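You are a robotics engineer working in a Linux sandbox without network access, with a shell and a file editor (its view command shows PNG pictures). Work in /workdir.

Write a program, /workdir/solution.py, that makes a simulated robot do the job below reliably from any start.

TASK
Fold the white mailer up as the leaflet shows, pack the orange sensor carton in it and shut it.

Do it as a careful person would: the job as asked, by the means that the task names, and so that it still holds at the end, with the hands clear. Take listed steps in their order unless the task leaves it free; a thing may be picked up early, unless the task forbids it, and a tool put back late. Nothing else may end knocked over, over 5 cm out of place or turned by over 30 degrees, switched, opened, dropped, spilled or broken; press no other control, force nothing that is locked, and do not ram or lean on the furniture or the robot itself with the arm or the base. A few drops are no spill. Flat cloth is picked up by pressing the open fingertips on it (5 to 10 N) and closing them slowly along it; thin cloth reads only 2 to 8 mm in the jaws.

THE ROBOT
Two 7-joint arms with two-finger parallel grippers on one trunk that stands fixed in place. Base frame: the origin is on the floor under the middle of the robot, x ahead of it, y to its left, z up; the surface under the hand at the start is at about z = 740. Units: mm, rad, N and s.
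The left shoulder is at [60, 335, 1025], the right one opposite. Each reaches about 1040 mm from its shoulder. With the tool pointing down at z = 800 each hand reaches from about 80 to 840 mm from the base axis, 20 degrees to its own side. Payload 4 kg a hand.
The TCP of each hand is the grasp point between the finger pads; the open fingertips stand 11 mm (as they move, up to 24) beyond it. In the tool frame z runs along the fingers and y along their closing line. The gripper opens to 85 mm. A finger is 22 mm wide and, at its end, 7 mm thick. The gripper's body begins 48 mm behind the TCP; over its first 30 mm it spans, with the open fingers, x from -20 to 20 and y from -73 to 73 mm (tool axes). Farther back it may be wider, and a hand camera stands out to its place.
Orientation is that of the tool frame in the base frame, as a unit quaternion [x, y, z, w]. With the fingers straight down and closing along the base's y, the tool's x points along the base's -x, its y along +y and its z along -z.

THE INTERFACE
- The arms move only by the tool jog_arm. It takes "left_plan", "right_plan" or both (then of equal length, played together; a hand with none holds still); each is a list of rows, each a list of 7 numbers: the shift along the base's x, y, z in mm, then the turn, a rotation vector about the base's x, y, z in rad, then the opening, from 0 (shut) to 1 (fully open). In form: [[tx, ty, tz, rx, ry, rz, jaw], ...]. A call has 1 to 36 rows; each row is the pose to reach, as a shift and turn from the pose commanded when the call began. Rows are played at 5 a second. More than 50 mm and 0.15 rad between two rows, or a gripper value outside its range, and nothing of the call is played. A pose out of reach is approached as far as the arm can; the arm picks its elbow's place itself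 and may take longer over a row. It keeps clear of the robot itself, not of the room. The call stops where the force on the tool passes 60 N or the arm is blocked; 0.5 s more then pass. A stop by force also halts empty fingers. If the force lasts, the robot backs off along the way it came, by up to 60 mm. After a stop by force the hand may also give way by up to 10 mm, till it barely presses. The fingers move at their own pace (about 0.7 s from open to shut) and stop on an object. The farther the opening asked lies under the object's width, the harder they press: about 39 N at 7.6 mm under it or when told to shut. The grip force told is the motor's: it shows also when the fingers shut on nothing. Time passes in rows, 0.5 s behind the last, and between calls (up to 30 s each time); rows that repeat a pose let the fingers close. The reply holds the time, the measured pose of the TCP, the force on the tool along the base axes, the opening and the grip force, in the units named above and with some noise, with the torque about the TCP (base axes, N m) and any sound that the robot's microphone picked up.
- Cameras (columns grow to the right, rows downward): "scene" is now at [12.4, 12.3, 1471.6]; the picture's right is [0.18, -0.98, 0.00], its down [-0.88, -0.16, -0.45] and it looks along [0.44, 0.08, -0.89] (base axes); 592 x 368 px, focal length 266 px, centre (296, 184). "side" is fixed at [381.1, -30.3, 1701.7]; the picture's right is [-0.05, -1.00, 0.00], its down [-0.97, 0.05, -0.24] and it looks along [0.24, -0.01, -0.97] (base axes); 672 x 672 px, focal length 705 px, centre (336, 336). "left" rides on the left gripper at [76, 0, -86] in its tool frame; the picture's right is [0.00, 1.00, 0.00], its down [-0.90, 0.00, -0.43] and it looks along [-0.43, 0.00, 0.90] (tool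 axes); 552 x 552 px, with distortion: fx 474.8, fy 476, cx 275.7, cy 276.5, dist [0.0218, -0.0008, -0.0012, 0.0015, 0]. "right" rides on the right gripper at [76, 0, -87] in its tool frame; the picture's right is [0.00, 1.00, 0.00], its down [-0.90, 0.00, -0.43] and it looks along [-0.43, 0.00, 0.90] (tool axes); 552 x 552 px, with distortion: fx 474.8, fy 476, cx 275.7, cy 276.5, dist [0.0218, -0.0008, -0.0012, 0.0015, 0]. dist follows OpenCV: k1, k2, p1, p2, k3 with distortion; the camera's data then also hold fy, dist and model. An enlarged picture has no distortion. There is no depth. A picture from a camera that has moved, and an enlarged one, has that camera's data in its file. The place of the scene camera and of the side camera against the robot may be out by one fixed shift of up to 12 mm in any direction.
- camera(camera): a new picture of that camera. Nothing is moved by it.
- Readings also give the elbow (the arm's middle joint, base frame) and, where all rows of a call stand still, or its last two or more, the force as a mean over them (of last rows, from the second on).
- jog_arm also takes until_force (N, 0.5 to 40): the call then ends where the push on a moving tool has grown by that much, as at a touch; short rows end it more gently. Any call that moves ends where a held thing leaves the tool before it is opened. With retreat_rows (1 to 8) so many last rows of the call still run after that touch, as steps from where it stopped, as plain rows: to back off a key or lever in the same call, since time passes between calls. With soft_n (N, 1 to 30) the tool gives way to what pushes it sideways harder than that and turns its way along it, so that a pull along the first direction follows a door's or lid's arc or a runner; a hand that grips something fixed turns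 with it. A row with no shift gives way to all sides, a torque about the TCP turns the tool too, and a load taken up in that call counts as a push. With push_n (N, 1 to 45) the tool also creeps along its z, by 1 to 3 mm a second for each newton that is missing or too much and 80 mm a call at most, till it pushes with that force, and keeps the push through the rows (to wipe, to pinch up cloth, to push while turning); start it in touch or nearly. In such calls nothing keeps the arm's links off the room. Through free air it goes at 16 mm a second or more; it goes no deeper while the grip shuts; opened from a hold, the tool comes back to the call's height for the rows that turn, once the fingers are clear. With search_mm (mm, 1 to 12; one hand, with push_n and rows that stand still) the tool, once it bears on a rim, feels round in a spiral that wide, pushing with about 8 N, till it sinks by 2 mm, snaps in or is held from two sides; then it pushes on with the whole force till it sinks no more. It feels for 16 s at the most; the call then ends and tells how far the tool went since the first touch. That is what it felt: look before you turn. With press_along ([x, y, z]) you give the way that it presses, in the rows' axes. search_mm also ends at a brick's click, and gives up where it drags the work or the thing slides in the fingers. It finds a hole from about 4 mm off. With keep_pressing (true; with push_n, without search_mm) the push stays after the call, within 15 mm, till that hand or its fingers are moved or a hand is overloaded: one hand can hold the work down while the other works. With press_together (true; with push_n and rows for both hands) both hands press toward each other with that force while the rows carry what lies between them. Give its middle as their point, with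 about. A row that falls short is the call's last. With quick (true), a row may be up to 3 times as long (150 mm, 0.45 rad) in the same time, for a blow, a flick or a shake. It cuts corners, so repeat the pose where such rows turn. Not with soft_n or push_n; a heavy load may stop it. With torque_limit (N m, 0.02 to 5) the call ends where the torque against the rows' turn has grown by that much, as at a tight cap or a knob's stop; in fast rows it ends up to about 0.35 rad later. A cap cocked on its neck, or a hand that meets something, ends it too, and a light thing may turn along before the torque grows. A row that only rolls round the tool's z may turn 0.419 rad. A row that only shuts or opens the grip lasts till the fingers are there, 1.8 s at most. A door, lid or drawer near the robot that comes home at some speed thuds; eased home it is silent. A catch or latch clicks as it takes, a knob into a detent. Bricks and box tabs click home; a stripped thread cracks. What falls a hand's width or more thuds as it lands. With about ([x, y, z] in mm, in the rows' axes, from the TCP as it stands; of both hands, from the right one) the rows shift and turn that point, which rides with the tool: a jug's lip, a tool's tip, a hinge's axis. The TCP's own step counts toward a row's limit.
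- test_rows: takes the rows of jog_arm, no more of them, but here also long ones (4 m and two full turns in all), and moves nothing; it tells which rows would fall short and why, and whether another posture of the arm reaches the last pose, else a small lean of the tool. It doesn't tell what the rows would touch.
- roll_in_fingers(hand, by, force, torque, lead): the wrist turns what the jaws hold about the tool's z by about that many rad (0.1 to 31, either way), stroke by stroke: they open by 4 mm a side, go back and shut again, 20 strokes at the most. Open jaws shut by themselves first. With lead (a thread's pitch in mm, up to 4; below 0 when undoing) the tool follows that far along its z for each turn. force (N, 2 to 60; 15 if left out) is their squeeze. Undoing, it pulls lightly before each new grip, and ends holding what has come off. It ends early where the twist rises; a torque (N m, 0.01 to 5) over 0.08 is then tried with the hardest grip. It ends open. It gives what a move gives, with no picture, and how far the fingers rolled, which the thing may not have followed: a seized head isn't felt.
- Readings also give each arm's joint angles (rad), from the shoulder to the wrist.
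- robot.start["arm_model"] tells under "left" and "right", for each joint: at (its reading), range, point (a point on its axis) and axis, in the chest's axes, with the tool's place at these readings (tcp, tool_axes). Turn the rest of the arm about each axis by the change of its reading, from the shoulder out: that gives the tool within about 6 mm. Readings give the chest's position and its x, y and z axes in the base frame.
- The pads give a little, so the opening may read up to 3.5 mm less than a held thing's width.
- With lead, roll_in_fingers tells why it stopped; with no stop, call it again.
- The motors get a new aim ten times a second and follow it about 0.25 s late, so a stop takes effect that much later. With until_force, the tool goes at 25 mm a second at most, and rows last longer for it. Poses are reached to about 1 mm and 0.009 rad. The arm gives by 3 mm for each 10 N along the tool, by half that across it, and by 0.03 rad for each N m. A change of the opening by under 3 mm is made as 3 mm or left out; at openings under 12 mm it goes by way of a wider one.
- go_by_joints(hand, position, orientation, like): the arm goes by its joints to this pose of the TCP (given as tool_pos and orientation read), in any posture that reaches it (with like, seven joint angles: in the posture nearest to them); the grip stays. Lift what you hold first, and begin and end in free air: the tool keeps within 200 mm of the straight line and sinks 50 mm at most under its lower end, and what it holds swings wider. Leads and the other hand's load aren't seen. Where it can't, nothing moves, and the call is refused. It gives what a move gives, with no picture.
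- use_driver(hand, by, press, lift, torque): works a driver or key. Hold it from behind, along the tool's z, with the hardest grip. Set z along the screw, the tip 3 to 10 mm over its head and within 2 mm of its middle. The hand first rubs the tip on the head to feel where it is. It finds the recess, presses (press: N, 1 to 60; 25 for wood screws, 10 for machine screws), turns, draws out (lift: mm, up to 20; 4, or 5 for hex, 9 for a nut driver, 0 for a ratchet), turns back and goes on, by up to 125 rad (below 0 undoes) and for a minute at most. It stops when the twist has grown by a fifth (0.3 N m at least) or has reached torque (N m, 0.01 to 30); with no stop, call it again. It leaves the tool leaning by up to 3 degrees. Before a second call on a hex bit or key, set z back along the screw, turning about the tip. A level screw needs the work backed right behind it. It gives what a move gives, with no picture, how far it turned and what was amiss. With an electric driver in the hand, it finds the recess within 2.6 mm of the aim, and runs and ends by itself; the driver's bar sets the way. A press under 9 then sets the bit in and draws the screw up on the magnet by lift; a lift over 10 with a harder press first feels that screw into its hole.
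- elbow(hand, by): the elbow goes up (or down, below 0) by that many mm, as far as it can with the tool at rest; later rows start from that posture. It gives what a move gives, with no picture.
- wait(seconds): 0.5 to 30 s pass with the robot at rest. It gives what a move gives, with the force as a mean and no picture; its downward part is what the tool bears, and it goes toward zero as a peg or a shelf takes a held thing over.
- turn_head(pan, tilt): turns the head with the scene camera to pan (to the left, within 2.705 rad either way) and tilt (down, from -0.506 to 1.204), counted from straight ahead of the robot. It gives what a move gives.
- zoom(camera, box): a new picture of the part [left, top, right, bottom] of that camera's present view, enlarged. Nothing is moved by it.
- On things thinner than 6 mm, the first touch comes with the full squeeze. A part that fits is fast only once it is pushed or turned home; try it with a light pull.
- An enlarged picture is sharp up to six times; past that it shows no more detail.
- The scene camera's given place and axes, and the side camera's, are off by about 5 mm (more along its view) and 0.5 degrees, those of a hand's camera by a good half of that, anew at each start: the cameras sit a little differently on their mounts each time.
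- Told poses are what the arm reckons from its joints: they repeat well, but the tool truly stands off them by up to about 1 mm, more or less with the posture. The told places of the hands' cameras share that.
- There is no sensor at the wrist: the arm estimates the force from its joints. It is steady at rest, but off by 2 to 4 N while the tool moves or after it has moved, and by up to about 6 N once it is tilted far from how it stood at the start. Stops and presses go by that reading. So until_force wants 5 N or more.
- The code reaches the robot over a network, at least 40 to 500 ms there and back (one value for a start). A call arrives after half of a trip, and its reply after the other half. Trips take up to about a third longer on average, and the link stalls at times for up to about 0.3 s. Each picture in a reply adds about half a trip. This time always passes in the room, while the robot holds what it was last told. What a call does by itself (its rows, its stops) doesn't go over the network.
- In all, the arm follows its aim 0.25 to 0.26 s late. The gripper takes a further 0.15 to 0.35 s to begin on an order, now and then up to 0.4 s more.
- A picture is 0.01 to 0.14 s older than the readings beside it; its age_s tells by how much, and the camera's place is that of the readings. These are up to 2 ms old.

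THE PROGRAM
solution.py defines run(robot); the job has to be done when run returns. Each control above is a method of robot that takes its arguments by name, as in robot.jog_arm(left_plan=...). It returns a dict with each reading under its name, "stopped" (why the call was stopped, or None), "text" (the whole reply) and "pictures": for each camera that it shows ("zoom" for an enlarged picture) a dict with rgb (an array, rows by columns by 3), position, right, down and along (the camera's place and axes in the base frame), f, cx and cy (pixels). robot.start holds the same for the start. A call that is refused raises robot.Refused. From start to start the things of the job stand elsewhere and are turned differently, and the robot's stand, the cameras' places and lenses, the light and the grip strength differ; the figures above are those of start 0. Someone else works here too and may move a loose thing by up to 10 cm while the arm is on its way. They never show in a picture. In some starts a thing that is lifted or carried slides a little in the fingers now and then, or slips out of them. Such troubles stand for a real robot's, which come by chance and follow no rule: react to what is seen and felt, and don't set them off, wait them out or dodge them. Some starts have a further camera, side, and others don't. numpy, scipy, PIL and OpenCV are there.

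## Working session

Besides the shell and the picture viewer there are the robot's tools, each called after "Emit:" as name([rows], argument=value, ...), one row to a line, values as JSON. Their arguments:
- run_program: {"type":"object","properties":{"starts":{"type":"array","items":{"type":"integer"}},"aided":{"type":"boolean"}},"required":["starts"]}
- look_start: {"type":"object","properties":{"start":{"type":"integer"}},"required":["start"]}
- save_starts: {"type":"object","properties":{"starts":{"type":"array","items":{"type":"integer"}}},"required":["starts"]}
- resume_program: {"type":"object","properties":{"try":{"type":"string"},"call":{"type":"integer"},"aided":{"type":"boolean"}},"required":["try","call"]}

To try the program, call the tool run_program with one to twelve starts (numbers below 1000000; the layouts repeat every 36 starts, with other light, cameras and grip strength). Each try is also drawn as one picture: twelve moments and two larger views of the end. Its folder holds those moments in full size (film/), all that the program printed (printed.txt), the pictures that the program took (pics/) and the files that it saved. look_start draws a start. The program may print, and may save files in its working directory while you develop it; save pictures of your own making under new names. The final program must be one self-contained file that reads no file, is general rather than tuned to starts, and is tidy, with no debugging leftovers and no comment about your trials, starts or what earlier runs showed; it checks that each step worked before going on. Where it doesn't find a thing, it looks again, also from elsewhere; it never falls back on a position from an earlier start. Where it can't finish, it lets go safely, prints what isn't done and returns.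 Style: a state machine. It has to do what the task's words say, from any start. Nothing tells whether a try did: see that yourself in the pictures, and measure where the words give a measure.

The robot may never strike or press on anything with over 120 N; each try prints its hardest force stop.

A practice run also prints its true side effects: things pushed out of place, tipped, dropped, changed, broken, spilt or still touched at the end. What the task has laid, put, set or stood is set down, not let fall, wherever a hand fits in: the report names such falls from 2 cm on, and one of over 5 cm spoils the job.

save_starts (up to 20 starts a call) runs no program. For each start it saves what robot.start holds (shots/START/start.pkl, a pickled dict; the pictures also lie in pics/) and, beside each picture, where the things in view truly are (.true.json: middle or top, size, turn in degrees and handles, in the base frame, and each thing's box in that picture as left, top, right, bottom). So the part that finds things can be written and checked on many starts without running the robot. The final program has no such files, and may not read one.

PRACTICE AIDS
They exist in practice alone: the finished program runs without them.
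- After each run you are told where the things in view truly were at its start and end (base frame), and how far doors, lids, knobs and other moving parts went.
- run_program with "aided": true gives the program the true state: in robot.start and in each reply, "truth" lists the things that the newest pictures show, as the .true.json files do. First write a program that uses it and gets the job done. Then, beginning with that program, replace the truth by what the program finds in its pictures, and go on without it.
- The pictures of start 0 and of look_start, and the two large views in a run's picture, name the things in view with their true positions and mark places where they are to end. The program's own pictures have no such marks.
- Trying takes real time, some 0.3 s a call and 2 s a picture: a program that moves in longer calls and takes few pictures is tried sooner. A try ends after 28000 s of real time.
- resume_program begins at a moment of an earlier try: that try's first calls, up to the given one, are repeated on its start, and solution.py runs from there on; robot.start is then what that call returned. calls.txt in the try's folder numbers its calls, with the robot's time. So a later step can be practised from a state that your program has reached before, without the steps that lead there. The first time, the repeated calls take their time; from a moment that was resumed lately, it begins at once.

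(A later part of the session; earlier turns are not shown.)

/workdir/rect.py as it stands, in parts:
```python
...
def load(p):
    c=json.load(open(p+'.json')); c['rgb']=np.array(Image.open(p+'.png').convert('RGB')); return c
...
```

```bash
cd /workdir; cat src/f_stance.py src/g_plan.py
```

```text
# ---------------------------------------------------------------- hand poses at the mailer

# A stance is one way of putting a hand to a task: pose(frame, *key) gives its poses, keys those worth checking.
Stance = namedtuple("Stance", "side pose keys")
Flap = namedtuple("Flap", "hinge out length opening push")

FLAPS = {"front": Flap(vec(28, -51.5, 0), -EY, 55.2, 0, 16),
         "tuck": Flap(vec(0, 206.1, 0), EY, 48.9, 0, 16),
         **{("inner", s): Flap(vec(s * 146.8, -3, 0), s * EX, 57, 32, 12) for s in SIDES}}
FINGER_HALF_WIDTH = 11


def inward(side, slope):
    """Fingers that point at the mailer from one side and down by this slope."""
    return vec(-side * cosd(slope), 0, -sind(slope))


def lifter(name, side, camera=1):
    """The side of the upright fingers against a flap's edge, at a radius and angle about its hinge."""
    flap = FLAPS[name]

    def pose(frame, radius, angle, rise=-0.5):
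        reach = radius * cosd(angle) + FINGER_HALF_WIDTH
        return frame.tool(flap.hinge + flap.out * reach + EZ * (radius * sind(angle) + rise),
                          -EZ, camera * flap.out, flap.opening)

    return Stance(side, pose, [(flap.length + 5, 0, 70), (flap.length + 5, 0), (flap.length, 90)])


def pincher(name, side, camera, shift=np.zeros(3)):
    """Upright fingers astride a flap, their middle so far out from its hinge."""
    flap = FLAPS[name]

    def pose(frame, out, z, opening=3, jaw=None):
        return frame.tool(flap.hinge + shift + flap.out * out + EZ * z, -EZ, camera * np.cross(EZ, flap.out),
                          opening, jaw=0 if opening == 3 else jaw)

    return Stance(side, pose, [(18, 85, 70), (18, 18, 70), (0, 20)])


def lid_swinger(side):
    """The pinched tuck flap, on its arc about the back wall's hinge."""
    def pose(frame, angle, opening=3, depth=18):
        lean = np.clip(angle - 100, 0, 20)
        up = vec(0, -sind(lean), cosd(lean))
        radius = 154.6 + np.interp(angle, (30, 60), (2, 1))
        tip = vec(0, 51.5 + radius * cosd(angle), 1.5 + radius * sind(angle)) + up * depth
        return frame.tool(tip, -up, side * EX, opening, jaw=0 if opening == 3 else None)

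    return Stance(side, pose, [(0, 70, 85), (0, 84), (30,), (60,), (100,), (130,), (155,)])


def wall_pusher(wall, side):
    """The side of the shut fingers against the outside of the front (-1) or back (+1) wall."""
    along = vec(0, -wall * sind(15), -cosd(15))

    def pose(frame, y, z):
        return frame.tool(vec(side * 28, wall * y, z) + axes(along, wall * EY)[:, 0] * FINGER_HALF_WIDTH,
                          along, wall * EY)

    return Stance(side, pose, [(125, 225 if wall > 0 else 90), (125, 35), (52, 45), (10, 17)])


def ear_folder(wall, side):
    """Level fingers from the side; y is where the pad of the finger nearer to the mailer's middle is."""
    def pose(frame, x, y, opening=32, rise=0):
        return frame.tool((side * x, wall * y, 25 + rise), inward(side, 19), EZ, opening, pad=-wall * EY)

    return Stance(side, pose, [(150, 95, 12), (57, 48, 4)])


def wing_folder(side):
    """Level fingers from the side at the height of the upright lid; y is where the front finger's pad is."""
    def pose(frame, x, y, opening=32, jaw=None):
        return frame.tool((side * x, y, 117), inward(side, 19), -EZ, opening, pad=-EY, jaw=jaw)

    return Stance(side, pose, [(160, 75), (49, 48, 4)])


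def leaning_holders(point, side):
    """Shut fingers on a point of the flat blank, leaning toward their own arm to leave room for the other hand."""
    def stance(swing, camera):
        def pose(frame, rise):
            wrist = heading(rad(swing - side * 90) - frame.yaw)
            return frame.tool(vec(*point, rise + 7 * cosd(50)), -wrist * cosd(50) - EZ * sind(50),
                              camera * side * np.cross(wrist, EZ))
        return Stance(side, pose, [(70,), (0,)])

    return [stance(swing, camera) for camera in (1, -1) for swing in (0, -35, 35)]


def flap_holder(side):
    """Open fingers on the flat side flap."""
    def pose(frame, rise):
        return frame.tool((side * 170, 0, rise + 7 * cosd(60)), inward(side, 60), EZ, 74)

    return Stance(side, pose, [(70,), (0,)])


def floor_holder(side):
    """Shut fingers on the floor, between the standing front and back walls."""
    def pose(frame, rise):
        return frame.tool((side * 22, -8, rise + 1), inward(side, 82) + EY * 0.11, -EY)

    return Stance(side, pose, [(90,), (0,)])


def lift_stances(name):
    """The lifters and holders among which to choose for the front wall or the tuck flap."""
    point = {"front": (28, 24), "tuck": (0, 140)}[name]
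    return ([lifter(name, side, camera) for camera in (1, -1) for side in SIDES],
            [stance for side in SIDES for stance in leaning_holders(point, side)])


def swing_stances():
    return [lid_swinger(side) for side in SIDES], [flap_holder(side) for side in SIDES]


def push_stances(wall):
    return [wall_pusher(wall, side) for side in SIDES], [flap_holder(side) for side in SIDES]


def side_stances(side):
    """What one hand has to reach once the front and back walls stand."""
    return [ear_folder(1, side), ear_folder(-1, side), wing_folder(side), lifter(("inner", side), side),
            floor_holder(side)]


def grasp_pose(carton, camera, rise, jaw):
    """Upright fingers across the carton, their tips half way down its sides."""
    tip = EZ * (carton.size[2] - 13 + rise)
    return carton.frame.tool(tip, -EZ, camera * EX, carton.size[1], jaw=jaw)


# ---------------------------------------------------------------- planning

AMPLE = 20.0  # mm of room that are enough
PIVOT = vec(0, 55, 0)  # the point about which the blank sweeps the least of the table
FOOTPRINT = RIM_PLACE[RIM_CUT][::3]
WALLS_UP = {"front": 90, "back": 90}
FLOOR_CORNERS = vec(*[(x, y, 0) for x in (-88, 88) for y in (-52, 52)])


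def carton_balls(carton):
    middles = [(x, 0, carton.size[2] - 22) for x in (-36, -18, 0, 18, 36)]
    return np.c_[carton.frame.to_base(middles), np.full(5, 26)]


def footprint(bends):
    """The rim points that lie low while the mailer is bent like this, in its frame."""
    points = Mailer(Frame(0, 0, 0), bends).place(RIM_PANEL, RIM_PLACE)[::3] - EZ * TABLE_Z
    return points[points[:, 2] < 70]


class Planner:
    """Chooses places on the table, and stances, that the arms can serve."""

    def __init__(self, arms, table):
        self.arms, self.table = arms, table
        self.posture = {s: arms[s].follow(rest_pose(s), vec(0, 0.3, 0, 1.7, 0, 1.2, 0)) for s in SIDES}

    def trace(self, side, poses):
        """For each pose in turn, the room that the arm has, and its balls; ends where the arm can't follow."""
        arm, joints, solve = self.arms[side], self.posture[side], self.arms[side].reach
        for pose in poses:
            joints, solve = solve(pose, joints), arm.follow
            if joints is None:
                yield -np.inf, hand_balls(pose)
                return
            balls = arm.balls(joints, pose)
            yield min(arm.slack(pose) + 8, 140 * arm.margin(joints), self.table.room(balls) + 10), balls

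    def rate(self, frame, stance):
        """The least room that the stance has, and all the balls that it fills."""
        rooms, balls = zip(*self.trace(stance.side, [stance.pose(frame, *key) for key in stance.keys]))
        return min(rooms), balls

    def pair(self, frame, workers, holders):
        """The room, worker and holder of the first pair that has ample room, or else of the best one."""
        rated, best = {}, (-np.inf, None, None)
        for worker in workers:
            work_room, work_balls = self.rate(frame, worker)
            for number, holder in enumerate(holders):
                if holder.side == worker.side or work_room <= best[0]:
                    continue
                if number not in rated:
                    rated[number] = self.rate(frame, holder)
                hold_room, hold_balls = rated[number]
                pose = holder.pose(frame, 0)
                support = self.table.inside[self.table.cells(pose.at + pose.axes[:, 2] * 20)]
                gap = min(ball_gap(balls, hold_balls[-1]) for balls in work_balls)
                room = min(work_room, hold_room, support + 5, gap + 25)
                if room >= AMPLE:
                    return room, worker, holder
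                best = max(best, (room, worker, holder), key=lambda entry: entry[0])
        return best

    def lies_well(self, frame, points):
        """The room of a mailer with this footprint: clear of other things, and with its floor on the table."""
        table = self.table
        return min(table.from_things[table.cells(frame.to_base(points))].min(),
                   table.inside[table.cells(frame.to_base(FLOOR_CORNERS))].min() + 20)

    @staticmethod
    def first_ample(frames, rooms):
        """The first frame at which all rooms are ample, or else the best of them."""
        best = (-np.inf, None)
        for frame in frames:
            least = np.inf
            for room in rooms:
                least = min(least, room(frame))
                if least <= best[0]:
                    break
            else:
                best = (least, frame)
                if least >= AMPLE:
                    break
        if best[0] < 0:
            raise Setback("there is no room on the table to fold the mailer")
        return best[1]

    def wall_station(self):
        """Where the front and back walls are raised: with the lid away from the robot, or as nearly so as fits."""
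        places = [(x, y, turn) for x in range(370, 480, 15) for y in range(-160, 161, 20) for turn in range(-60, 61, 15)]
        places.sort(key=lambda p: abs(p[0] - 430) + 0.4 * abs(p[1] + 20) + 3 * abs(p[2]))
        behind = np.r_[footprint({}), [(x, 280, 0) for x in (-30, 0, 30)]]
        choices = [swing_stances(), push_stances(1), push_stances(-1), lift_stances("tuck"), lift_stances("front")]
        return self.first_ample((Frame(x, y, rad(turn - 90)) for x, y, turn in places),
                                [lambda frame: self.lies_well(frame, behind)]
                                + [lambda frame, choice=choice: self.pair(frame, *choice)[0] for choice in choices])

    def side_station(self, near):
        """Where the rest is done: square in front of the robot, so that both hands can come from the sides."""
        frames = [Frame(x, y, rad(-90)) for x in range(400, 480, 15) for y in range(-120, 101, 20)]
        frames.sort(key=lambda frame: min(frame.offset(near), 40) * 3 + frame.offset(Frame(430, -20, rad(-90))))
        points = footprint(WALLS_UP)
        stances = [stance for side in SIDES for stance in side_stances(side)]
        return self.first_ample(frames, [lambda frame: self.lies_well(frame, points)]
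                                + [lambda frame, stance=stance: self.rate(frame, stance)[0] for stance in stances])

    def slides(self, mailer, goal, carton=None):
        """For each way round that is worth trying, the frames through which to slide the mailer to the goal."""
        start, table, points = mailer.frame, self.table, footprint(mailer.bends)
        a, b = start.to_base(PIVOT), goal.to_base(PIVOT)
        shares = np.linspace(0, 1, 21)[:, None]
        short, found = wrap(goal.yaw - start.yaw), []
        for turn in [short] + [short - np.sign(short) * 2 * np.pi] * int(abs(short) > 2.2):
            best = (np.inf, None)
            for timing in ((0, 1), (0.25, 0.75), (0, 0.5), (0.5, 1)):
                yaws = start.yaw + turn * np.interp(shares[:, 0], timing, (0, 1))
                turns = np.array([rot(EZ * yaw) for yaw in yaws])
                around = np.einsum("tij,nj->tni", turns, points - PIVOT)
                for detour in table_grid((-120, -120), (121, 121), 30).reshape(-1, 3) * (1, 1, 0):
                    pivots = a + (b - a) * shares + detour * np.interp(shares, (0, 0.3, 0.7, 1), (0, 1, 1, 0))
                    swept = around + pivots[:, None]
                    room = np.minimum(table.from_things[table.cells(swept)], swept[..., 0] - 130).min(1)
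                    room = np.minimum(room, table.inside[table.cells(pivots)] - 70)
                    if carton is not None:
                        apart = np.linalg.norm(swept[:, :, None, :2] - carton_balls(carton)[::2, :2], axis=3)
                        room = np.minimum(room, apart.min((1, 2)) - 20)
                    length = np.linalg.norm(np.diff(pivots, axis=0), axis=1).sum() + 60 * abs(turn) + 20 * timing[0]
                    cost = length + (np.maximum(25 - room, 0) ** 2).sum() + np.maximum(pivots[:, 0] - 540, 0).sum() / 8
                    if cost < best[0]:
                        best = (cost, [Frame(*o[:2], yaw) for o, yaw in zip(pivots - turns @ PIVOT, yaws)])
            found.append(best)
        return [frames for cost, frames in sorted(found, key=lambda entry: entry[0])
                if cost < min(entry[0] for entry in found) + 400]

    def steering(self, mailer, flaps, goal, carton=None):
        """The flap, stance and frames with which one hand brings the mailer farthest toward the goal."""
        best = ((-1, 0), None)
        for frames in self.slides(mailer, goal, carton):
            for name in flaps:
                for stance in (pincher(name, side, camera) for side in SIDES for camera in (1, -1)):
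                    poses = [stance.pose(frames[0], *key) for key in stance.keys]
                    poses += [stance.pose(frame, 0, 20) for frame in frames[1:]]
                    rooms = np.minimum.accumulate([room for room, _ in self.trace(stance.side, poses)])
                    count = (rooms > 5).sum()
                    merit = (count, rooms[count - 1])
                    if count > len(stance.keys) and merit > best[0]:
                        best = (merit, (name, stance, frames[:count - len(stance.keys) + 1]))
        return best[1]

    def first_flap(self, mailer, goal):
        """The flap to raise first, to have something to steer the blank by."""
        def merit(name):
            steering = self.steering(mailer, [name], goal)
            room = self.pair(mailer.frame, *lift_stances(name))[0]
            return (-np.inf, 0) if steering is None else (min(room, AMPLE), len(steering[2]))

        return max(("front", "tuck"), key=merit)

    def busy_area(self, mailer, flap, wall_station, side_station):
        """For each cell of the table, how far it is from where the mailer and the hands will pass low."""
        table = self.table
        busy = np.zeros(table.inside.shape, np.uint8)
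        first = self.steering(mailer, [flap], wall_station)
        slides = [Mailer(frame) for frame in (first[2] if first else []) + [mailer.frame, wall_station]]
        slides += [Mailer(frame, WALLS_UP) for frame in self.slides(Mailer(wall_station, WALLS_UP), side_station)[0]]
        for slid in slides:
            busy[table.cells(slid.cloud())] = 1
        busy = cv2.morphologyEx(busy, cv2.MORPH_CLOSE, np.ones((9, 9), np.uint8))
        stances = [(mailer.frame, self.pair(mailer.frame, *lift_stances(flap))[1])]
        stances += [(wall_station, lifter(name, LEFT)) for name in ("front", "tuck")]
        stances += [(side_station, stance) for side in SIDES for stance in side_stances(side)]
        for frame, stance in stances:
            for ball in np.concatenate([hand_balls(stance.pose(frame, *key)) for key in stance.keys] if stance else [[]]):
                above = max(ball[2] - TABLE_Z - CARTON[2] - 4, 0)
                if above < ball[3]:
                    radius = np.sqrt(ball[3] ** 2 - above ** 2) / table.CELL
                    cv2.circle(busy, np.int32(table.cells(ball))[::-1], int(radius), 1, -1)
        return table.distance(busy > 0)

    def parked_room(self, carton, from_busy):
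        table = self.table
        rim = vec(*[(x, y, 0) for x in np.linspace(-0.5, 0.5, 5) for y in (-0.5, 0.5)]) * carton.size
        cells = table.cells(carton.frame.to_base(rim))
        return min(from_busy[cells].min(), table.from_things[cells].min(), table.inside[cells].min() + 5)

    def grasp(self, cartons, sides=SIDES):
        """The room, side and camera direction with which one hand best takes the carton through these places."""
        def room(side, camera):
            poses = [grasp_pose(carton, camera, rise, 70) for carton in cartons for rise in (0, 70)]
            return min(room for room, _ in self.trace(side, poses))

        return max(((min(room(side, camera), 2 * AMPLE), side, camera) for side in sides for camera in (1, -1)),
                   key=lambda entry: entry[0])

    def parking(self, carton, from_busy):
        """A place for the carton that is out of the way, and not farther off than need be."""
        turns = rad(np.arange(-90, 91, 22.5))
        places = [carton._replace(frame=Frame(x, y, carton.frame.yaw + turn))
                  for x, y, _ in table_grid((220, -520), (800, 560), 16).reshape(-1, 3)
                  if from_busy[self.table.cells(vec(x, y))] > 20 and self.table.inside[self.table.cells(vec(x, y))] > 20
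                  for turn in turns]
        merits = [min(self.parked_room(place, from_busy), 25) - 0.01 * place.frame.offset(carton.frame)
                  for place in places]
        for number in np.argsort(merits)[::-1][:400]:
            if self.grasp([carton, places[number]])[0] > 8:
                return places[number]
        raise Setback("there is no place for the carton out of the way")
```

```bash
cd /workdir; cat dev/off.py dev/mk.sh dev/fake.py dev/coll.py; cat t3.py t4.py; cat dev/lib.py
```

```text
import pickle,glob,os,time
for f in sorted(glob.glob('/workdir/src/[a-h]_*.py')): exec(compile(open(f).read(),f,'exec'))
np.set_printoptions(precision=2,suppress=True,linewidth=170)
def mkarms(model): return {s:Arm(model[HAND[s]],vec(0,0,1024.9),np.eye(3)) for s in SIDES}
def shot_balls(arms,sh,only=None):
    return np.concatenate([arms[s].balls(np.array(sh['q'][HAND[s]]),Pose(*sh['pose'][HAND[s]],sh['w'][HAND[s]])) for s in SIDES])
def draw(view,mailer,k=1):
    im=view.camera.picture['rgb'].copy(); im[view.clear==0]=im[view.clear==0]*vec(1,.6,.6)
    im=cv2.resize(im,None,fx=k,fy=k,interpolation=cv2.INTER_CUBIC)
    n,flat,px,nm=view.rims(mailer)
    if len(n):
        o,d=view.drops(px,nm,2)
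        for p,oo,dd in zip(px,o,d): cv2.circle(im,np.int32((p*k-.5)*16),int(16*max(1,k*.6)),(0,255,0) if dd>.12 and abs(oo)<1.3 else (255,0,0),-1,cv2.LINE_AA,4)
    return im
def tile(ims,cols,name='v'):
    H=max(i.shape[0] for i in ims); W=max(i.shape[1] for i in ims); o=[]
    for i in ims: a=np.zeros((H,W,3),np.uint8); a[:i.shape[0],:i.shape[1]]=i if i.ndim==3 else i[...,None]; o.append(a)
    while len(o)%cols: o.append(o[0]*0)
    cv2.imwrite(f'/workdir/pics/{name}.png',np.vstack([np.hstack(o[i:i+cols]) for i in range(0,len(o),cols)])[...,::-1])
import json
def truth(s):
    T=json.load(open(glob.glob(f'/workdir/shots/{s}/pics/*scene.true.json')[0])); T=T if isinstance(T,list) else T['things']; return {t['name']:t for t in T}
def start_view(s,crop=False):
    st=pickle.load(open(f'/workdir/shots/{s}/start.pkl','rb')); arms=mkarms(st['arm_model'])
    balls=np.concatenate([arms[k].balls(np.array(st[HAND[k]+'_joint angles']),Pose(np.array(st[HAND[k]+'_tool_pos']),Rotation.from_quat(st[HAND[k]+'_orientation']).as_matrix(),85)) for k in SIDES])
    p=dict(st['pictures']['scene'])
    if crop:
        px=Camera(p).project(np.array([[150,0,740],[1050,0,740],[520,560,740],[520,-560,740.]])); l,t=np.maximum(px.min(0),0).astype(int); r,b=px.max(0).astype(int)
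        p['rgb']=cv2.resize(p['rgb'][t:b,l:r],None,fx=1.7,fy=1.7,interpolation=cv2.INTER_CUBIC); p['f']*=1.7; p['cx']=(p['cx']-l)*1.7; p['cy']=(p['cy']-t)*1.7
    return st,View(Camera(p),balls)
def mapim(view,t,things=(),k=1):
    g=table_grid(t.LOW,t.HIGH,t.CELL); im=np.stack([view.on_table(view.rgb[...,i].copy(),g) for i in range(3)],-1).clip(0,255).astype(np.uint8)
    im[np.abs(t.inside)<5]=(0,255,0); im[t.from_things==0]=(255,0,255); im[t.from_tall==0]=(160,0,0)
    for polys,col in things:
        for f in polys: cv2.polylines(im,[np.int32(((f[:,:2]-t.LOW)/t.CELL)[:,::-1]*16)],True,col,1,cv2.LINE_AA,4)
    return np.ascontiguousarray(im[250:25:-1,310:40:-1])
#!/bin/bash
cd /workdir/dev; cat lib.py kin.py "$@" > ../solution.py; python3 -m py_compile ../solution.py
import pickle,sys
class Fake:
    """kinematic stand-in: reports what the hands would come near"""
    class Refused(Exception): pass
    def __init__(s,M,ang,start=0,carton=(720,170,-90)):
        s.start=pickle.load(open(f'/workdir/shots/{start}/start.pkl','rb')); s.M=M; s.ang=dict(ang); s.carton=carton
        s.C={h:Chain(s.start['arm_model'][h]) for h in('left','right')}; s.t=0; s.seen={}; s.held=None
        s.S={h:[np.array(s.start[h+'_tool_pos']),Rot.from_quat(s.start[h+'_orientation']).as_matrix(),1.,np.array(s.start[h+'_joint angles'])] for h in s.C}
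        s.start=dict(s.start,**s.reply())
    def reply(s):
        r=dict(clock=s.t,stopped=None,text='')
        for h,(p,R,j,q) in s.S.items(): r.update({h+'_tool_pos':p,h+'_orientation':Rot.from_matrix(R).as_quat(),h+'_gripper_width':j*85.3,h+'_ft_force':np.zeros(3),h+'_grip_force':0,h+'_joint angles':q})
        r['truth']=[dict(name='white mailer',centre=s.M.o+1,yaw=deg(s.M.yaw),tilt=0),dict(name='orange sensor carton',centre=A(*s.carton[:2],754),yaw=s.carton[2])]
        return r
    def note(s,k,v): s.seen[k]=min(s.seen.get(k,1e9),v)
    def flush(s):
        o=' '.join(f'{k}:{v:.1f}' for k,v in sorted(s.seen.items(),key=lambda x:x[1])); s.seen={}; return o
    def jog_arm(s,left_plan=None,right_plan=None,**kw):
        W={h:p for h,p in(('left',left_plan),('right',right_plan)) if p}; S0={h:list(s.S[h]) for h in W}
        for i in range(len(next(iter(W.values())))):
            s.t+=0.2
            for h in W:
                r=W[h][i]; p=S0[h][0]+r[:3]; R=rv(r[3:6])@S0[h][1]; q,ok=s.C[h].ik(p,R,s.S[h][3],n=30)
                if not ok: s.note(h[0]+'-NOIK',0)
                m=s.C[h].margin(q)
                if m.min()<0.1: s.note(h[0]+'-J%d'%(m.argmin()+1),m.min())
                s.S[h]=[p,R,r[6],q]
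                for d,k,n in clear(s.S[h][:3],s.M,s.ang,5): s.note(f'{h[0]}-{k}/{n}',d)
            if np.linalg.norm(s.S['left'][0]-s.S['right'][0])<330:
                g=gap(s.S['left'][:3],s.S['right'][:3],s.M)
                if g[0]<18: s.note('HANDS-%s/%s'%g[1:],g[0])
        s.t+=0.8; return s.reply()
    def wait(s,seconds): s.t+=seconds+0.3; return s.reply()
def say(b,*a):
    o=b.r.flush()
    if o: print(f'{b.r.t:.0f}',*a,'|',o)
def snap(*a): pass
import os
D=os.path.dirname(os.path.abspath(__file__))
for f in('lib','kin','model','ops'): exec(open(f'{D}/{f}.py').read())
from scipy.spatial import cKDTree
def boxpts(x0,x1,y0,y1,d0,d1,h=3.):
    g=lambda a,b:np.linspace(a,b,max(2,int(abs(b-a)/h)+1))
    X,Y,Z=np.meshgrid(g(x0,x1),g(y0,y1),g(d0,d1),indexing='ij'); m=np.zeros(X.shape,bool)
    m[[0,-1]]=1; m[:,[0,-1]]=1; m[:,:,[0,-1]]=1
    return np.stack([X[m],Y[m],Z[m]],1)
import functools
@functools.lru_cache(200)
def hand(w):
    """named point sets in the tool frame"""
    L=tip_len(w); up=24-L; H={}
    def sym(p): return np.r_[p,p*A(1,-1,1)]
    H['pad']=sym(boxpts(-11,11,w/2,w/2+7,up,up+37,1.5))
    H['backing']=sym(boxpts(-7.5,7.5,w/2+7,w/2+13,up+7,up+45))
    a=A(w/2+28,up+45); c=A(64+9*min(1,w/40),88); ln=[]
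    for p,q in((A(w/2+13,up+30),a),(a,c),(c,A(38,110)),(A(w/2+3,up+45),A(13,90))):
        for t in np.linspace(0,1,18):
            for x in np.linspace(-1,1,9): ln.append((x*(19 if q[1]>60 else 10),*(p+(q-p)*t)))
    H['link']=sym(np.array(ln)); H['palm']=boxpts(-25,25,-38,38,90,124)
    H['cyl']=np.array([(38*np.cos(a),38*np.sin(a),d) for a in np.linspace(0,6.28,40) for d in np.arange(124,330,5)])
    H['black']=boxpts(-55,-27,-20,20,106,146); H['cam']=boxpts(62,100,-22,22,106,141); H['vis']=boxpts(30,85,-46,46,164,194)
    return {k:np.c_[v[:,:2],24-v[:,2]] for k,v in H.items()}
def handpts(pose,M):
    P,R,j=pose; return {k:(v@R.T+P-M.o)@M.R for k,v in hand(round(j*85.3)).items()}
def polydist(q,o):
    a=o; e=np.roll(o,-1,0)-o; d=q[:,None]-a; t=np.clip((d*e).sum(2)/(e*e).sum(1),0,1)
    dist=np.linalg.norm(d-t[...,None]*e,axis=2).min(1)
    c=((a[:,1]>q[:,1:2])!=((a+e)[:,1]>q[:,1:2]))&(q[:,:1]<a[:,0]+(q[:,1:2]-a[:,1])*e[:,0]/np.where(e[:,1]==0,1e-9,e[:,1]))
    return np.where(c.sum(1)%2==1,0,dist)
def clear(pose,M,ang,under=8,skip=()):
    T=placed(ang); out=[]
    for k,p in handpts(pose,M).items():
        if k in skip or p[:,2].min()>215 or np.abs(p[:,:2]).min(0).max()>260: continue
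        if p[:,2].min()<under and k not in('pad','backing'): out.append((round(p[:,2].min(),1),k,'table'))
        for n,(R,t) in T.items():
            q=(p-t)@R; m=np.abs(q[:,2]-1.5)<under+2
            if not m.any(): continue
            d=(np.hypot(polydist(q[m,:2],PANELS[n][3]),np.maximum(0,np.abs(q[m,2]-1.5)-1.5))).min()
            if d<under: out.append((round(float(d),1),k,n))
    return sorted(out)
def gap(a,b,M):
    Ha,Hb=handpts(a,M),handpts(b,M)
    na,nb=[np.concatenate([[k]*len(v[::3]) for k,v in H.items()]) for H in(Ha,Hb)]; pa,pb=[np.concatenate([v[::3] for v in H.values()]) for H in(Ha,Hb)]
    d,i=cKDTree(pa).query(pb,distance_upper_bound=40); j=d.argmin()
    return (40,'','') if d[j]>40 else (round(float(d[j]),1),str(na[i[j]]),str(nb[j]))
    for k,p in Ha.items():
        t=cKDTree(p)
        for l,q in Hb.items(): best=min(best,(round(float(t.query(q)[0].min()),1),k,l))
    return best
WALLS=dict(fw=88,bw=88,lid=7,tf=-4,lfe=90,rfe=90,lbe=90,rbe=90)
DONE=dict(WALLS,row=90,rwt=93,riw=86,low=90,lwt=93,liw=86)
M=Frame(440,-100,rad(-90))
exec(open('dev/off.py').read())
ims=[]; out={}
for s in range(36):
    st,v=start_view(s,True); T=truth(s); m=T['white mailer']; c=T['orange sensor carton']
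    m=Mailer(Frame(*m['centre'][:2],rad(m['yaw']))); C=Carton(Frame(*c['centre'][:2],rad(c['yaw'])),CARTON)
    # align camera on the true blank
    told=v.camera
    try: fix,_,sh=fit_rims([v],lambda p:(m,[Camera(told.picture,p)]),np.r_[[10]*3,[.01]*3],(24,16,12,8,5,4))
    except Setback: fix=np.zeros(6)
    v.camera=Camera(told.picture,fix); 
    t=Table(v,m,C); out[s]=(m.frame.place,C.frame.place,{k:x for k,x in t.__dict__.items()})
    im=mapim(v,t,[(Mailer(Frame(430,0,rad(-90))).faces()[::2],(0,255,255))]); cv2.putText(im,str(s),(3,215),0,.6,(255,255,0),2); ims.append(im)
tile(ims,6); pickle.dump(out,open('data/maps.pkl','wb'))
exec(open('dev/off.py').read())
import sys
maps=pickle.load(open('data/maps.pkl','rb'))
f=lambda F:'(%.0f %.0f %.0f)'%(*F.place[:2],deg(wrap(F.yaw)))
for s in [int(a) for a in sys.argv[1:]]:
    st,v=start_view(s,True); mp,cp,td=maps[s]; t=Table.__new__(Table); t.__dict__.update(td)
    m=Mailer(Frame(*mp)); c=Carton(Frame(*cp),CARTON); P=Planner(mkarms(st['arm_model']),t); t0=time.time(); things=[]
    try:
        A=P.wall_station(); t1=time.time(); B=P.side_station(A); fl=P.first_flap(m,A); S=P.steering(m,[fl],A); t2=time.time()
        ra=[P.pair(A,*x)[0] for x in(swing_stances(),push_stances(1),push_stances(-1),lift_stances('tuck'),lift_stances('front'))]
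        rb=min(P.rate(B,x)[0] for k in SIDES for x in side_stances(k))
        things=[([Mailer(F).faces()[0]],(255,255,0)) for F in S[2][::3]]+[(Mailer(A).faces()[::2],(0,255,255)),(Mailer(B,WALLS_UP).faces()[::2],(0,0,255))]
        o=f'{s} {f(m.frame)} A{f(A)} {min(ra):.0f} B{f(B)} {rb:.0f} {fl} {P.pair(m.frame,*lift_stances(fl))[0]:.0f} n{len(S[2])} '
        busy=P.busy_area(m,fl,A,B); r0=P.parked_room(c,busy); k=P.parking(c,busy) if r0<8 else c
        things.append(([k.frame.to_base(vec((50,21,0),(50,-21,0),(-50,-21,0),(-50,21,0)))],(255,128,0)))
        print(o+f'park{f(k.frame)} {P.parked_room(k,busy):.0f} t {t1-t0:.0f} {t2-t1:.0f} {time.time()-t2:.0f}',flush=True)
    except Setback as e: print(s,'FAIL',e,flush=True); busy=None
    im=mapim(v,t,things)
    if busy is not None: b=((busy>0)&(busy<6))[250:25:-1,310:40:-1]; im[b]=255
    cv2.putText(im,str(s),(3,215),0,.6,(255,255,0),2); np.save(f'/tmp/plan{s}.npy',im)
import numpy as np, cv2, re
from scipy.spatial.transform import Rotation as Rot
from numpy import radians as rad, degrees as deg
A=lambda *a: np.array(a,float)
def unit(v): v=np.asarray(v,float); return v/np.linalg.norm(v)
def rv(v): return Rot.from_rotvec(v).as_matrix()
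def Rz(a): return rv([0,0,a])
def logR(R): return Rot.from_matrix(R).as_rotvec()
def tip_len(w): return 11+np.sqrt(57.5**2-(37-(85.3-w)/2)**2)-44
def frame(z,x):
    z=unit(z); x=np.asarray(x,float); x=unit(x-z*(x@z)); return np.stack([x,np.cross(z,x),z],1)
class Bot:
    def __init__(s,robot):
        s.r=robot; s.last=robot.start; s.cmd={}; s.jaw={}; s.T={}; s.cams={}
        for h in('left','right'):
            s.cmd[h]=s.meas(h); s.jaw[h]=min(1,s.last[h+'_gripper_width']/85.3)
        s.take(robot.start)
    def take(s,r):
        if 'left_tool_pos' in r: s.last=r
        s.cams.update({c:k for c,k in r.get('pictures',{}).items() if c in('scene','side')})
        t=r.get('truth')
        if t:
            if isinstance(t,dict): t=t.get('things',[])
            s.fresh=[x['name'].replace('white mailer ','') for x in t]
            for x in t: s.T[x['name'].replace('white mailer ','')]=x
        return r
    def meas(s,h): return np.array(s.last[h+'_tool_pos'],float),Rot.from_quat(s.last[h+'_orientation']).as_matrix()
    def force(s,h): return np.array(s.last[h+'_ft_force'])
    def path(s,h,way,step,turn):
        p,R=s.cmd[h]; j=s.jaw[h]; segs=[]
        for w in way:
            if w is None: w=(p,R,j)
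            q,Q,k=w; k=j if k is None else k
            n=max(1,int(np.ceil(max(np.linalg.norm(q-p)/step,np.linalg.norm(logR(Q@R.T))/turn)-1e-6)))
            segs.append((p,R,j,q,Q,k,n)); p,R,j=q,Q,k
        return segs
    def go(s,left=None,right=None,step=30,turn=0.12,**kw):
        W={h:w for h,w in(('left',left),('right',right)) if w}
        m=max(len(w) for w in W.values())
        S={h:s.path(h,list(w)+[None]*(m-len(w)),step,turn) for h,w in W.items()}
        rows={h:[] for h in W}
        for i in range(m):
            n=max(S[h][i][6] for h in W)
            for h in W:
                p,R,j,q,Q,k,_=S[h][i]; d=logR(Q@R.T)
                for t in np.arange(1,n+1)/n: rows[h].append((p+(q-p)*t,rv(d*t)@R,k))
        N=len(next(iter(rows.values()))); i=0
        while i<N:
            e=min(N,i+36)
            for h in W:
                for k in range(i,e):
                    if np.linalg.norm(logR(rows[h][k][1]@s.cmd[h][1].T))>2.9: e=k; break
            plan={h+'_plan':[[*map(float,p-s.cmd[h][0]),*map(float,logR(R@s.cmd[h][1].T)),float(k)] for p,R,k in rows[h][i:e]] for h in W}
            r=s.take(s.r.jog_arm(**plan,**kw))
            if r['stopped']:
                m=re.search(r'row (\d+)',r['stopped']); k=min(e-1,i+int(m.group(1))-1) if m else e-1
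                for h in W:
                    a,Ra=s.cmd[h] if k==i else rows[h][k-1][:2]; c,Rc=rows[h][k][:2]; p,R=s.meas(h)
                    t=np.clip((p-a)@(c-a)/max((c-a)@(c-a),1e-6),-3,1)
                    s.cmd[h]=(a+(c-a)*t,rv(logR(Rc@Ra.T)*max(t,0))@Ra); s.jaw[h]=rows[h][k][2]
                if 'held thing left' in r['stopped']: print('  (left the tool)',k,N); i=k; continue
                print('  STOP',r['stopped'][:90]); return r
            for h in W: s.cmd[h]=rows[h][e-1][:2]; s.jaw[h]=rows[h][e-1][2]
            if 'push_n' in kw or 'soft_n' in kw:
                for h in W: s.cmd[h]=s.meas(h)
            extra=[l for l in r['text'].split('\n') if l and not l.startswith(('stops so','clock','left_','right_','chest','head','left joints','right joints'))]
            if extra: print('  NOTE',extra)
            if any('out of reach' in l or 'short by' in l for l in extra): raise RuntimeError('short')
            i=e
        return r
    def err(s,h):
        p,R=s.meas(h); return np.round(p-s.cmd[h][0],1),np.round(deg(logR(R@s.cmd[h][1].T)),1)
    def pic(s,c): return s.take(s.r.camera(camera=c))['pictures'][c]
    def look(s,c,P,half):
        """zoom on the point P"""
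        k=s.cams.get(c)
        if k is None: k=s.pic(c)
        u,v=proj(k,np.asarray(P,float)); d=(P-k['position'])@np.array(k['along']); r=half*k['f']/d
        H,W=k['rgb'].shape[:2]; ry=r*H/W
        return s.take(s.r.zoom(camera=c,box=[int(max(0,u-r)),int(max(0,v-ry)),int(min(W,u+r)),int(min(H,v+ry))]))['pictures']['zoom']
    def angles(s):
        sh=lambda n:''.join(w[0] for w in n.split()) if n!='lid' else 'lid'
        return ' '.join(f"{sh(n)}={s.T[n]['now']:.0f}" for n in sorted(s.fresh) if 'now' in s.T[n] and abs(s.T[n]['now'])>1.5 and not('ear' in n and abs(s.T[n]['now']-90)<1.5))+" @%.0f,%.0f,%.0f %.0f t%.0f"%(*s.T['white mailer']['centre'],s.T['white mailer']['yaw'],s.T['white mailer']['tilt'])
def proj(c,P):
    d=P-np.array(c['position']); z=d@np.array(c['along'])
    x=d@np.array(c['right'])/z; y=d@np.array(c['down'])/z
    if 'dist' in c:
        k1,k2,p1,p2,k3=c['dist']; r2=x*x+y*y; f=1+k1*r2+k2*r2*r2+k3*r2**3
        x,y=x*f+2*p1*x*y+p2*(r2+2*x*x), y*f+p1*(r2+2*y*y)+2*p2*x*y
    return x*c['f']+c['cx'], y*c.get('fy',c['f'])+c['cy']
class Frame:
    def __init__(s,x,y,yaw,z=740.): s.o=A(x,y,z); s.yaw=yaw; s.R=Rz(yaw)
    def p(s,*a): return s.o+s.R@np.array(a if len(a)>1 else a[0],float)
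    def inv(s,P): return s.R.T@(np.asarray(P)-s.o)
    def tool(s,tip,z,x,w=0,off=(0,0)):
        """pose with the finger-end point (off: tool x,y) at tip"""
        R=s.R@frame(z,x); return s.p(tip)-R@A(off[0],off[1],tip_len(w)),R,w/85.3
np.set_printoptions(precision=1,suppress=True,linewidth=150)
```

```bash
cd /workdir; cat dev/e5.py; echo ------; cat dev/e4.py | head -60; echo -----; cat t2.py; echo ----; cat t5.py; echo; tail -40 solution.py
```

```text
import pickle
def run(robot):
    b=Bot(robot); D=dict(model=robot.start['arm_model'],shots=[])
    def keep(tag,r,c): b.take(r); D['shots'].append(dict(tag=tag,pic=r['pictures'][c],q={h:b.last[h+'_joint angles'] for h in('left','right')},pose={h:b.meas(h) for h in('left','right')},w={h:b.last[h+'_gripper_width'] for h in('left','right')},T=dict(b.T))); return r['pictures'][c]
    def zoom(tag,k,P):
        u,v=proj(k,P); box=[max(0,u.min()),max(0,v.min()),min(592,u.max()),min(368,v.max())]
        keep(tag,robot.zoom(camera='scene',box=[int(x) for x in box]),'zoom')
    rest=lambda s:(A(340,-s*370,1040),frame(DOWN,(1,0,0)),0.4)
    travel(b,**both(rest)); r=b.take(robot.turn_head(pan=0.0,tilt=1.02)); print(list(r['pictures']),r['text'][-300:])
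    k=keep('scene',robot.camera(camera='scene'),'scene')
    zoom('map',k,np.array([[170,0,740],[1050,0,740],[520,520,740],[520,-520,740]]))
    m=b.T['white mailer']; M=Frame(*m['centre'][:2],rad(m['yaw'])); c=M.p(0,55,0)
    ring=lambda c,r:c+r*np.array([[1,0,0],[-1,0,0],[0,1,0],[0,-1,0]])
    zoom('blank',k,ring(c,235)); zoom('carton',k,ring(carton(b).o,90))
    for h,s in(('right',1),):
        for a in(-90,0,90):
            x=A(np.cos(rad(a)),np.sin(rad(a)),0); p=c+x*60+EZ*205; p[0]=min(p[0],700)
            travel(b,**{h:(p,frame(DOWN,x),1)}); keep(h,robot.camera(camera=h),h)
        travel(b,**{h:rest(s)})
    zoom('blank',k,ring(c,235))
    pickle.dump(D,open('survey.pkl','wb')); print(b.last['clock'])
------
def run(robot):
    b=Bot(robot); M=box(b)
    shut(b,M,1); home(b); M=box(b); say(b,'end'); b.take(b.r.wait(seconds=20)); say(b,'later'); snap(b,M,150)
-----
import sys
exec(open('dev/coll.py').read().replace("os.path.dirname(os.path.abspath(__file__))","'dev'")); exec(open('dev/fake.py').read())
def jog(s,left_plan=None,right_plan=None,**kw):
    for h,P in(('left',left_plan),('right',right_plan)):
        if not P: continue
        S0=list(s.S[h])
        for i in sorted(set(list(range(3,len(P),4))+[len(P)-1])):
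            r=P[i]; p=S0[0]+r[:3]; R=rv(r[3:6])@S0[1]; q,ok=s.C[h].ik(p,R,s.S[h][3],n=30)
            if not ok: s.note(s.op+h[0]+'NOIK',0)
            m=s.C[h].margin(q); m[3]=min(m[3],q[3]-0.25)
            if m.min()<0.1: s.note(s.op+h[0]+'J%d'%(m.argmin()+1),m.min())
            s.S[h]=[p,R,r[6],q]
    return s.reply()
Fake.jog_arm=jog
def say(*a): pass
for yaw in [int(a) for a in sys.argv[1:]]:
  for X in(370,420,470,520):
    for Y in(-150,-50,50,120):
        M=Frame(X,Y,rad(yaw)); r=Fake(M,{},carton=(600,250,-90)); r.op='home'; b=Bot(r); home(b); s=-1 if M.p(0,255,0)[1]>0 else 1
        for n,f in [('fw',lambda:front_wall(b,M,-1)),('tu',lambda:tuck_up(b,M,s)),('bw',lambda:back_wall(b,M,s)),('ob',lambda:overfold(b,M,s,1)),('of',lambda:overfold(b,M,s,-1)),('e+',lambda:ears(b,M,1)),('e-',lambda:ears(b,M,-1)),('u+',lambda:side_up(b,M,1)),('u-',lambda:side_up(b,M,-1)),('i+',lambda:side_in(b,M,1)),('i-',lambda:side_in(b,M,-1)),('wh',lambda:(wall_hold(b,M,1,51,45,58),wall_free(b,M,1))),('lh',lambda:lid_hold(b,M,-1)),('w',lambda:(wing(b,M,1),wing(b,M,-1),wing_free(b,M,1))),('t',lambda:(tuck(b,M,1),wing_free(b,M,-1))),('sh',lambda:shut(b,M,1))]:
            r.op=n+':'
            try: f()
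            except RuntimeError as e: r.note(n+':FAIL',0)
            if n not in('lh','w'): 
                r.op='home'; r2=dict(r.seen); home(b); r.seen=r2
        print(yaw,X,Y,r.flush(),flush=True)
----
exec(open('dev/off.py').read())
tile([np.load(f'/tmp/plan{s}.npy') for s in range(36)],6)

    a,t=rad(lam),rad(lam+tau)
    return A(0,51.5-99.6*np.sin(a)-r*np.sin(t)+off*np.cos(t),56.5+99.6*np.cos(a)+r*np.cos(t)+off*np.sin(t))
def tuck(b,M,s):
    h=HAND[s]; T=lambda tau:pad(M,on_tuck(0,tau,36,5)+A(0,3.5*np.cos(rad(min(tau,90))),-3.5),DOWN,s*EX,0)
    travel(b,**{h:pad(M,A(0,90,235),DOWN,s*EX,0)}); b.go(**{h:[pad(M,A(0,90,188),DOWN,s*EX,0),T(0)]})
    for A_ in((15,30),(45,60),(75,90),(100,108)): b.go(**{h:[T(a) for a in A_]},step=8); say(b,A_[-1])
    b.go(**{h:[T(90),T(70),pad(M,A(0,25,225),DOWN,s*EX,0)]},step=15); say(b,'free')
def ridge_hold(M,s,w=66): return lambda z:pad(M,A(s*95,-5,56.5+z),lean(s,68),s*EX,w)
def shut_pose(M,s,lam,tau,w=62): return pad(M,on_tuck(lam,tau,28,5)+A(0,3.5,-3.5),DOWN,s*EX,w,-EY)
def shut(b,M,s):
    h,g=HAND[s],HAND[-s]; hold=ridge_hold(M,-s); S=lambda *a:shut_pose(M,s,*a)
    travel(b,**{g:hold(70),h:S(-5,20)}); press(b,g,hold,25)
    for p in((3,55),(6,70),(12,85),(25,98),(40,112),(50,122),(58,126),(65,124)):
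        b.go(**{h:[S(*p)]},step=8); say(b,p)
        
    V=lambda y,z,w:pad(M,A(0,y,z),DOWN,s*EX,w,-EY)
    for p in((-40,68,62),(-46,65,65),(-54,61,70),(-56,56,70),(-56,53,70)):
        b.go(**{h:[V(*p)]},step=4); say(b,p)
    b.take(b.r.wait(seconds=6)); b.go(**{h:[V(-56,64,70)]},step=4); say(b,'off'); b.go(**{h:[V(-56,220,70)]}); say(b,'free'); release(b,g)
import pickle
def run(robot):
    b=Bot(robot); D=dict(model=robot.start['arm_model'],shots=[])
    def keep(tag,r,c): b.take(r); D['shots'].append(dict(tag=tag,pic=r['pictures'][c],q={h:b.last[h+'_joint angles'] for h in('left','right')},pose={h:b.meas(h) for h in('left','right')},w={h:b.last[h+'_gripper_width'] for h in('left','right')},T=dict(b.T))); return r['pictures'][c]
    def zoom(tag,k,P):
        u,v=proj(k,P); box=[max(0,u.min()),max(0,v.min()),min(592,u.max()),min(368,v.max())]
        keep(tag,robot.zoom(camera='scene',box=[int(x) for x in box]),'zoom')
    rest=lambda s:(A(340,-s*370,1040),frame(DOWN,(1,0,0)),0.4)
    travel(b,**both(rest)); r=b.take(robot.turn_head(pan=0.0,tilt=1.02)); print(list(r['pictures']),r['text'][-300:])
    k=keep('scene',robot.camera(camera='scene'),'scene')
    zoom('map',k,np.array([[170,0,740],[1050,0,740],[520,520,740],[520,-520,740]]))
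    m=b.T['white mailer']; M=Frame(*m['centre'][:2],rad(m['yaw'])); c=M.p(0,55,0)
    ring=lambda c,r:c+r*np.array([[1,0,0],[-1,0,0],[0,1,0],[0,-1,0]])
    zoom('blank',k,ring(c,235)); zoom('carton',k,ring(carton(b).o,90))
    for h,s in(('right',1),):
        for a in(-90,0,90):
            x=A(np.cos(rad(a)),np.sin(rad(a)),0); p=c+x*60+EZ*205; p[0]=min(p[0],700)
            travel(b,**{h:(p,frame(DOWN,x),1)}); keep(h,robot.camera(camera=h),h)
        travel(b,**{h:rest(s)})
    zoom('blank',k,ring(c,235))
    pickle.dump(D,open('survey.pkl','wb')); print(b.last['clock'])
```

```bash
cd /workdir; python3 - <<'E'
import pickle,numpy as np
d=pickle.load(open('data/survey_14.pkl','rb'))
print(type(d), len(d))
for sh in (d if isinstance(d,list) else d.values()):
    try:
        print({k:(v if not isinstance(v,(dict,list,np.ndarray)) else '..') for k,v in sh.items()}, {k:(v.shape if k=='rgb' else np.round(v,2) if k in('f','cx','cy','position') else None) for k,v in sh['pic'].items()})
    except Exception as e: print(e, str(sh)[:300])
E
cat shots/0/pics/*scene.true.json | head -c 2500; ls runs | tail -20; cat runs/049_start0/printed.txt | head -60; nproc
```

```text
<class 'dict'> 2
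'pic' {'left': {'at': [-0.09041, 0.5688, -0.76044, 1.3645, 0.39043, 1.35874, 2.47191], 'range': [[-3.05433, 3.05433], [-2.19911, 2.19911], [-3.05433, 3.05433], [0.03491, 2.53073], [-3.05433, 3.05433], [-2.04204, 2.04204], [-3.05433, 3.05433]], 'point': [[60.0, 330.0, -128.4], [59.5, 335.4, 0.0], [171.8, 3
'list' object has no attribute 'items' [{'tag': 'scene', 'pic': {'position': array([ 2.0700e+01, -1.0000e-01,  1.4781e+03]), 'right': array([-0.0023, -1.    ,  0.    ]), 'down': array([-0.8509,  0.002 , -0.5253]), 'along': array([ 0.5253, -0.0012, -0.8509]), 'f': 278.0, 'cx': 296.0, 'cy': 184.0, 'age_s': 0.04, 'rgb': array([[[ 96,  95,  
{"time_s": 0.0, "things": [{"name": "white mailer", "centre": [540.0, -113.0, 741.0], "size": [176.0, 103.0, 3.0], "yaw": -163.0, "tilt": 0, "foot_top_z": [740.0, 743.0], "box": [339, 125, 381, 172]}, {"name": "orange sensor carton", "centre": [610.0, 83.0, 754.0], "size": [100.0, 42.0, 28.0], "yaw": -105.0, "tilt": 0, "foot_top_z": [740.0, 768.0], "box": [288, 108, 320, 132]}, {"name": "white mailer inside", "top": [541.0, -116.0, 743.0], "size": [132.0, 76.0], "yaw": -163.0}, {"name": "white mailer left front ear", "centre": [621.0, -8.0, 741.0], "handles": [[638.0, -6.0, 741.0]], "moves": "turns", "axis": [0.29, -0.96, 0.0], "pivot": [599.0, -12.0, 741.0], "now": -0.0, "shut_open": [90.0, 0.0], "box": [323, 117, 338, 129]}, {"name": "white mailer front wall", "centre": [518.0, -37.0, 741.0], "moves": "turns", "axis": [0.96, 0.29, 0.0], "pivot": [525.0, -63.0, 741.0], "now": 0.0, "shut_open": [90.0, 0.0], "box": [323, 128, 349, 173]}, {"name": "white mailer right lid wing", "centre": [492.0, -291.0, 741.0], "handles": [[478.0, -306.0, 741.0]], "moves": "turns", "axis": [-0.29, 0.96, 0.0], "pivot": [511.0, -283.0, 741.0], "now": 0.0, "shut_open":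 [90.0, 0.0], "box": [398, 161, 426, 176]}, {"name": "white mailer right back ear", "centre": [460.0, -218.0, 741.0], "handles": [[442.0, -219.0, 741.0]], "moves": "turns", "axis": [-0.29, 0.96, 0.0], "pivot": [482.0, -213.0, 741.0], "now": 0.0, "shut_open": [90.0, 0.0], "box": [382, 166, 399, 181]}, {"name": "white mailer lid", "centre": [585.0, -263.0, 741.0], "moves": "turns", "axis": [-0.96, -0.29, 0.0], "pivot": [571.0, -215.0, 741.0], "now": -0.0, "shut_open": [90.0, 0.0], "box": [385, 123, 428, 164]}, {"name": "white mailer back wall", "centre": [563.0, -188.0, 741.0], "moves": "turns", "axis": [-0.96, -0.29, 0.0], "pivot": [555.0, -162.0, 741.0], "now": -0.0, "shut_open": [90.0, 0.0], "box": [369, 124, 398, 168]}, {"name": "white mailer right outer wall", "centre": [429.0, -146.0, 741.0], "moves": "turns", "axis": [-0.29, 0.96, 0.0], "pivot": [456.0, -138.0, 741.0], "now": -0.0, "shut_open": [90.0, 0.0], "box": [349, 169, 386, 188]}, {"name": "white mailer right front ear", "centre": [415.0, -69.0, 741.0], "handles": [[400.0, -77.0, 741.0]], "moves": "turns", "axis": [-0.29, 0.96, 0.0], "pivot": [436.0, -60.0, 741.0], "now": -0.0, "shut_open": [90.0, 0.0], "box": [332, 171, 351, 186]}, {"name": "white mailer right wall top", "centre": [399.0, -155.0, 741.0], "moves": "turns", "axis": [-0.29, 0.96, 0.0], "p036_start0
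037_start0
038_start0
039_start0
040_start0
041_start0
042_start0
043_start0
044_start0
045_start0
046_start0
047_start0
048_start0
049_start0
050_start14
050_start20
050_start24
050_start25
050_start33
050_start4
864 bear L(-2 1 20|67.3) R(-2 -1 1|62.1) bw=90 fw=90 liw=88 llw=104 low=90 lwt=91 riw=86 rlw=103 row=90 rwt=94 tf=52 @457,-80,741 -93 t0
865 (3, 55) L(-2 2 24|67.6) R(1 -1 2|62.1) bw=90 fw=90 liw=88 llw=104 low=90 lwt=91 lid=4 riw=86 rlw=103 row=90 rwt=94 tf=53 @457,-80,741 -93 t0
866 (6, 70) L(-2 2 24|67.6) R(1 0 3|62.1) bw=90 fw=90 liw=88 llw=104 low=90 lwt=91 lid=7 riw=86 rlw=103 row=90 rwt=94 tf=64 @457,-80,741 -93 t0
868 (12, 85) L(-2 2 24|67.6) R(1 -2 6|62.1) bw=91 fw=90 liw=88 llw=103 low=90 lwt=91 lid=12 riw=86 rlw=103 row=90 rwt=94 tf=79 @457,-80,741 -93 t0
869 (25, 98) L(-2 2 24|67.6) R(-0 -2 6|62.3) bw=91 fw=90 liw=88 llw=103 low=90 lwt=91 lid=26 riw=86 rlw=103 row=90 rwt=94 tf=93 @457,-80,741 -93 t0
871 (40, 112) L(-2 2 24|67.6) R(-3 -2 7|62.9) bw=91 fw=90 liw=88 llw=103 low=90 lwt=91 lid=42 riw=86 rlw=103 row=90 rwt=94 tf=107 @457,-80,741 -93 t0
872 (50, 122) L(-2 2 24|67.6) R(-4 -3 6|62.9) bw=90 fw=90 liw=88 llw=103 low=90 lwt=91 lid=54 riw=86 rlw=103 row=90 rwt=94 tf=114 @457,-80,741 -93 t0
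873 (58, 126) L(-1 2 24|67.6) R(-5 -2 4|62.9) bw=89 fw=90 liw=88 llw=103 low=90 lwt=91 lid=64 riw=86 rlw=103 row=90 rwt=94 tf=116 @458,-80,741 -92 t0
874 (65, 124) L(-1 2 24|67.6) R(-5 -0 8|63.2) bw=89 fw=90 liw=88 llw=103 low=90 lwt=91 lid=69 riw=86 rlw=103 row=90 rwt=94 tf=113 @458,-80,741 -92 t0
875 (-40, 68, 62) L(-1 2 24|67.6) R(0 -0 4|63.2) bw=90 fw=90 liw=88 llw=103 low=90 lwt=91 lid=68 riw=86 rlw=103 row=90 rwt=94 tf=112 @458,-80,741 -92 t0
877 (-46, 65, 65) L(-1 2 24|67.6) R(1 -1 10|65.2) bw=91 fw=90 liw=88 llw=103 low=90 lwt=91 lid=67 riw=86 rlw=103 row=90 rwt=93 tf=106 @458,-80,741 -92 t0
878 (-54, 61, 70) L(-1 2 24|67.6) R(3 -1 6|71.3) bw=91 fw=90 liw=88 llw=103 low=90 lwt=91 lid=76 riw=86 rlw=103 row=90 rwt=93 tf=101 @458,-80,741 -92 t0
879 (-56, 56, 70) L(-1 2 24|67.6) R(4 -1 8|71.3) bw=91 fw=90 liw=88 llw=103 low=90 lwt=91 lid=83 riw=86 rlw=103 row=90 rwt=93 tf=96 @458,-80,741 -92 t0
880 (-56, 53, 70) L(-1 2 24|67.6) R(2 -0 7|71.3) bw=91 fw=89 liw=88 llw=103 low=90 lwt=91 lid=91 riw=86 rlw=103 row=90 rwt=93 tf=89 @458,-80,741 -92 t0
888 off L(-1 2 24|67.6) R(0 -1 -1|70.5) bw=91 fw=89 liw=88 llw=103 low=90 lwt=91 lid=91 riw=86 rlw=103 row=90 rwt=93 tf=89 @458,-80,741 -93 t0
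890 free L(-1 2 24|67.6) R(1 -1 0|70.5) bw=91 fw=89 liw=88 llw=103 low=90 lwt=91 lid=91 riw=86 rlw=103 row=90 rwt=93 tf=89 @458,-80,741 -93 t0
  (left the tool) 2 5
903 end L(0 1 -1|30.4) R(-1 0 0|30.4) liw=88 llw=103 low=90 lwt=91 lid=91 riw=86 rlw=103 row=90 rwt=93 tf=89 @458,-80,741 -93 t0
924 later L(0 2 -1|30.4) R(-1 0 0|30.4) liw=88 llw=103 low=90 lwt=91 lid=91 riw=86 rlw=103 row=90 rwt=93 tf=89 @458,-80,741 -93 t0
2
```

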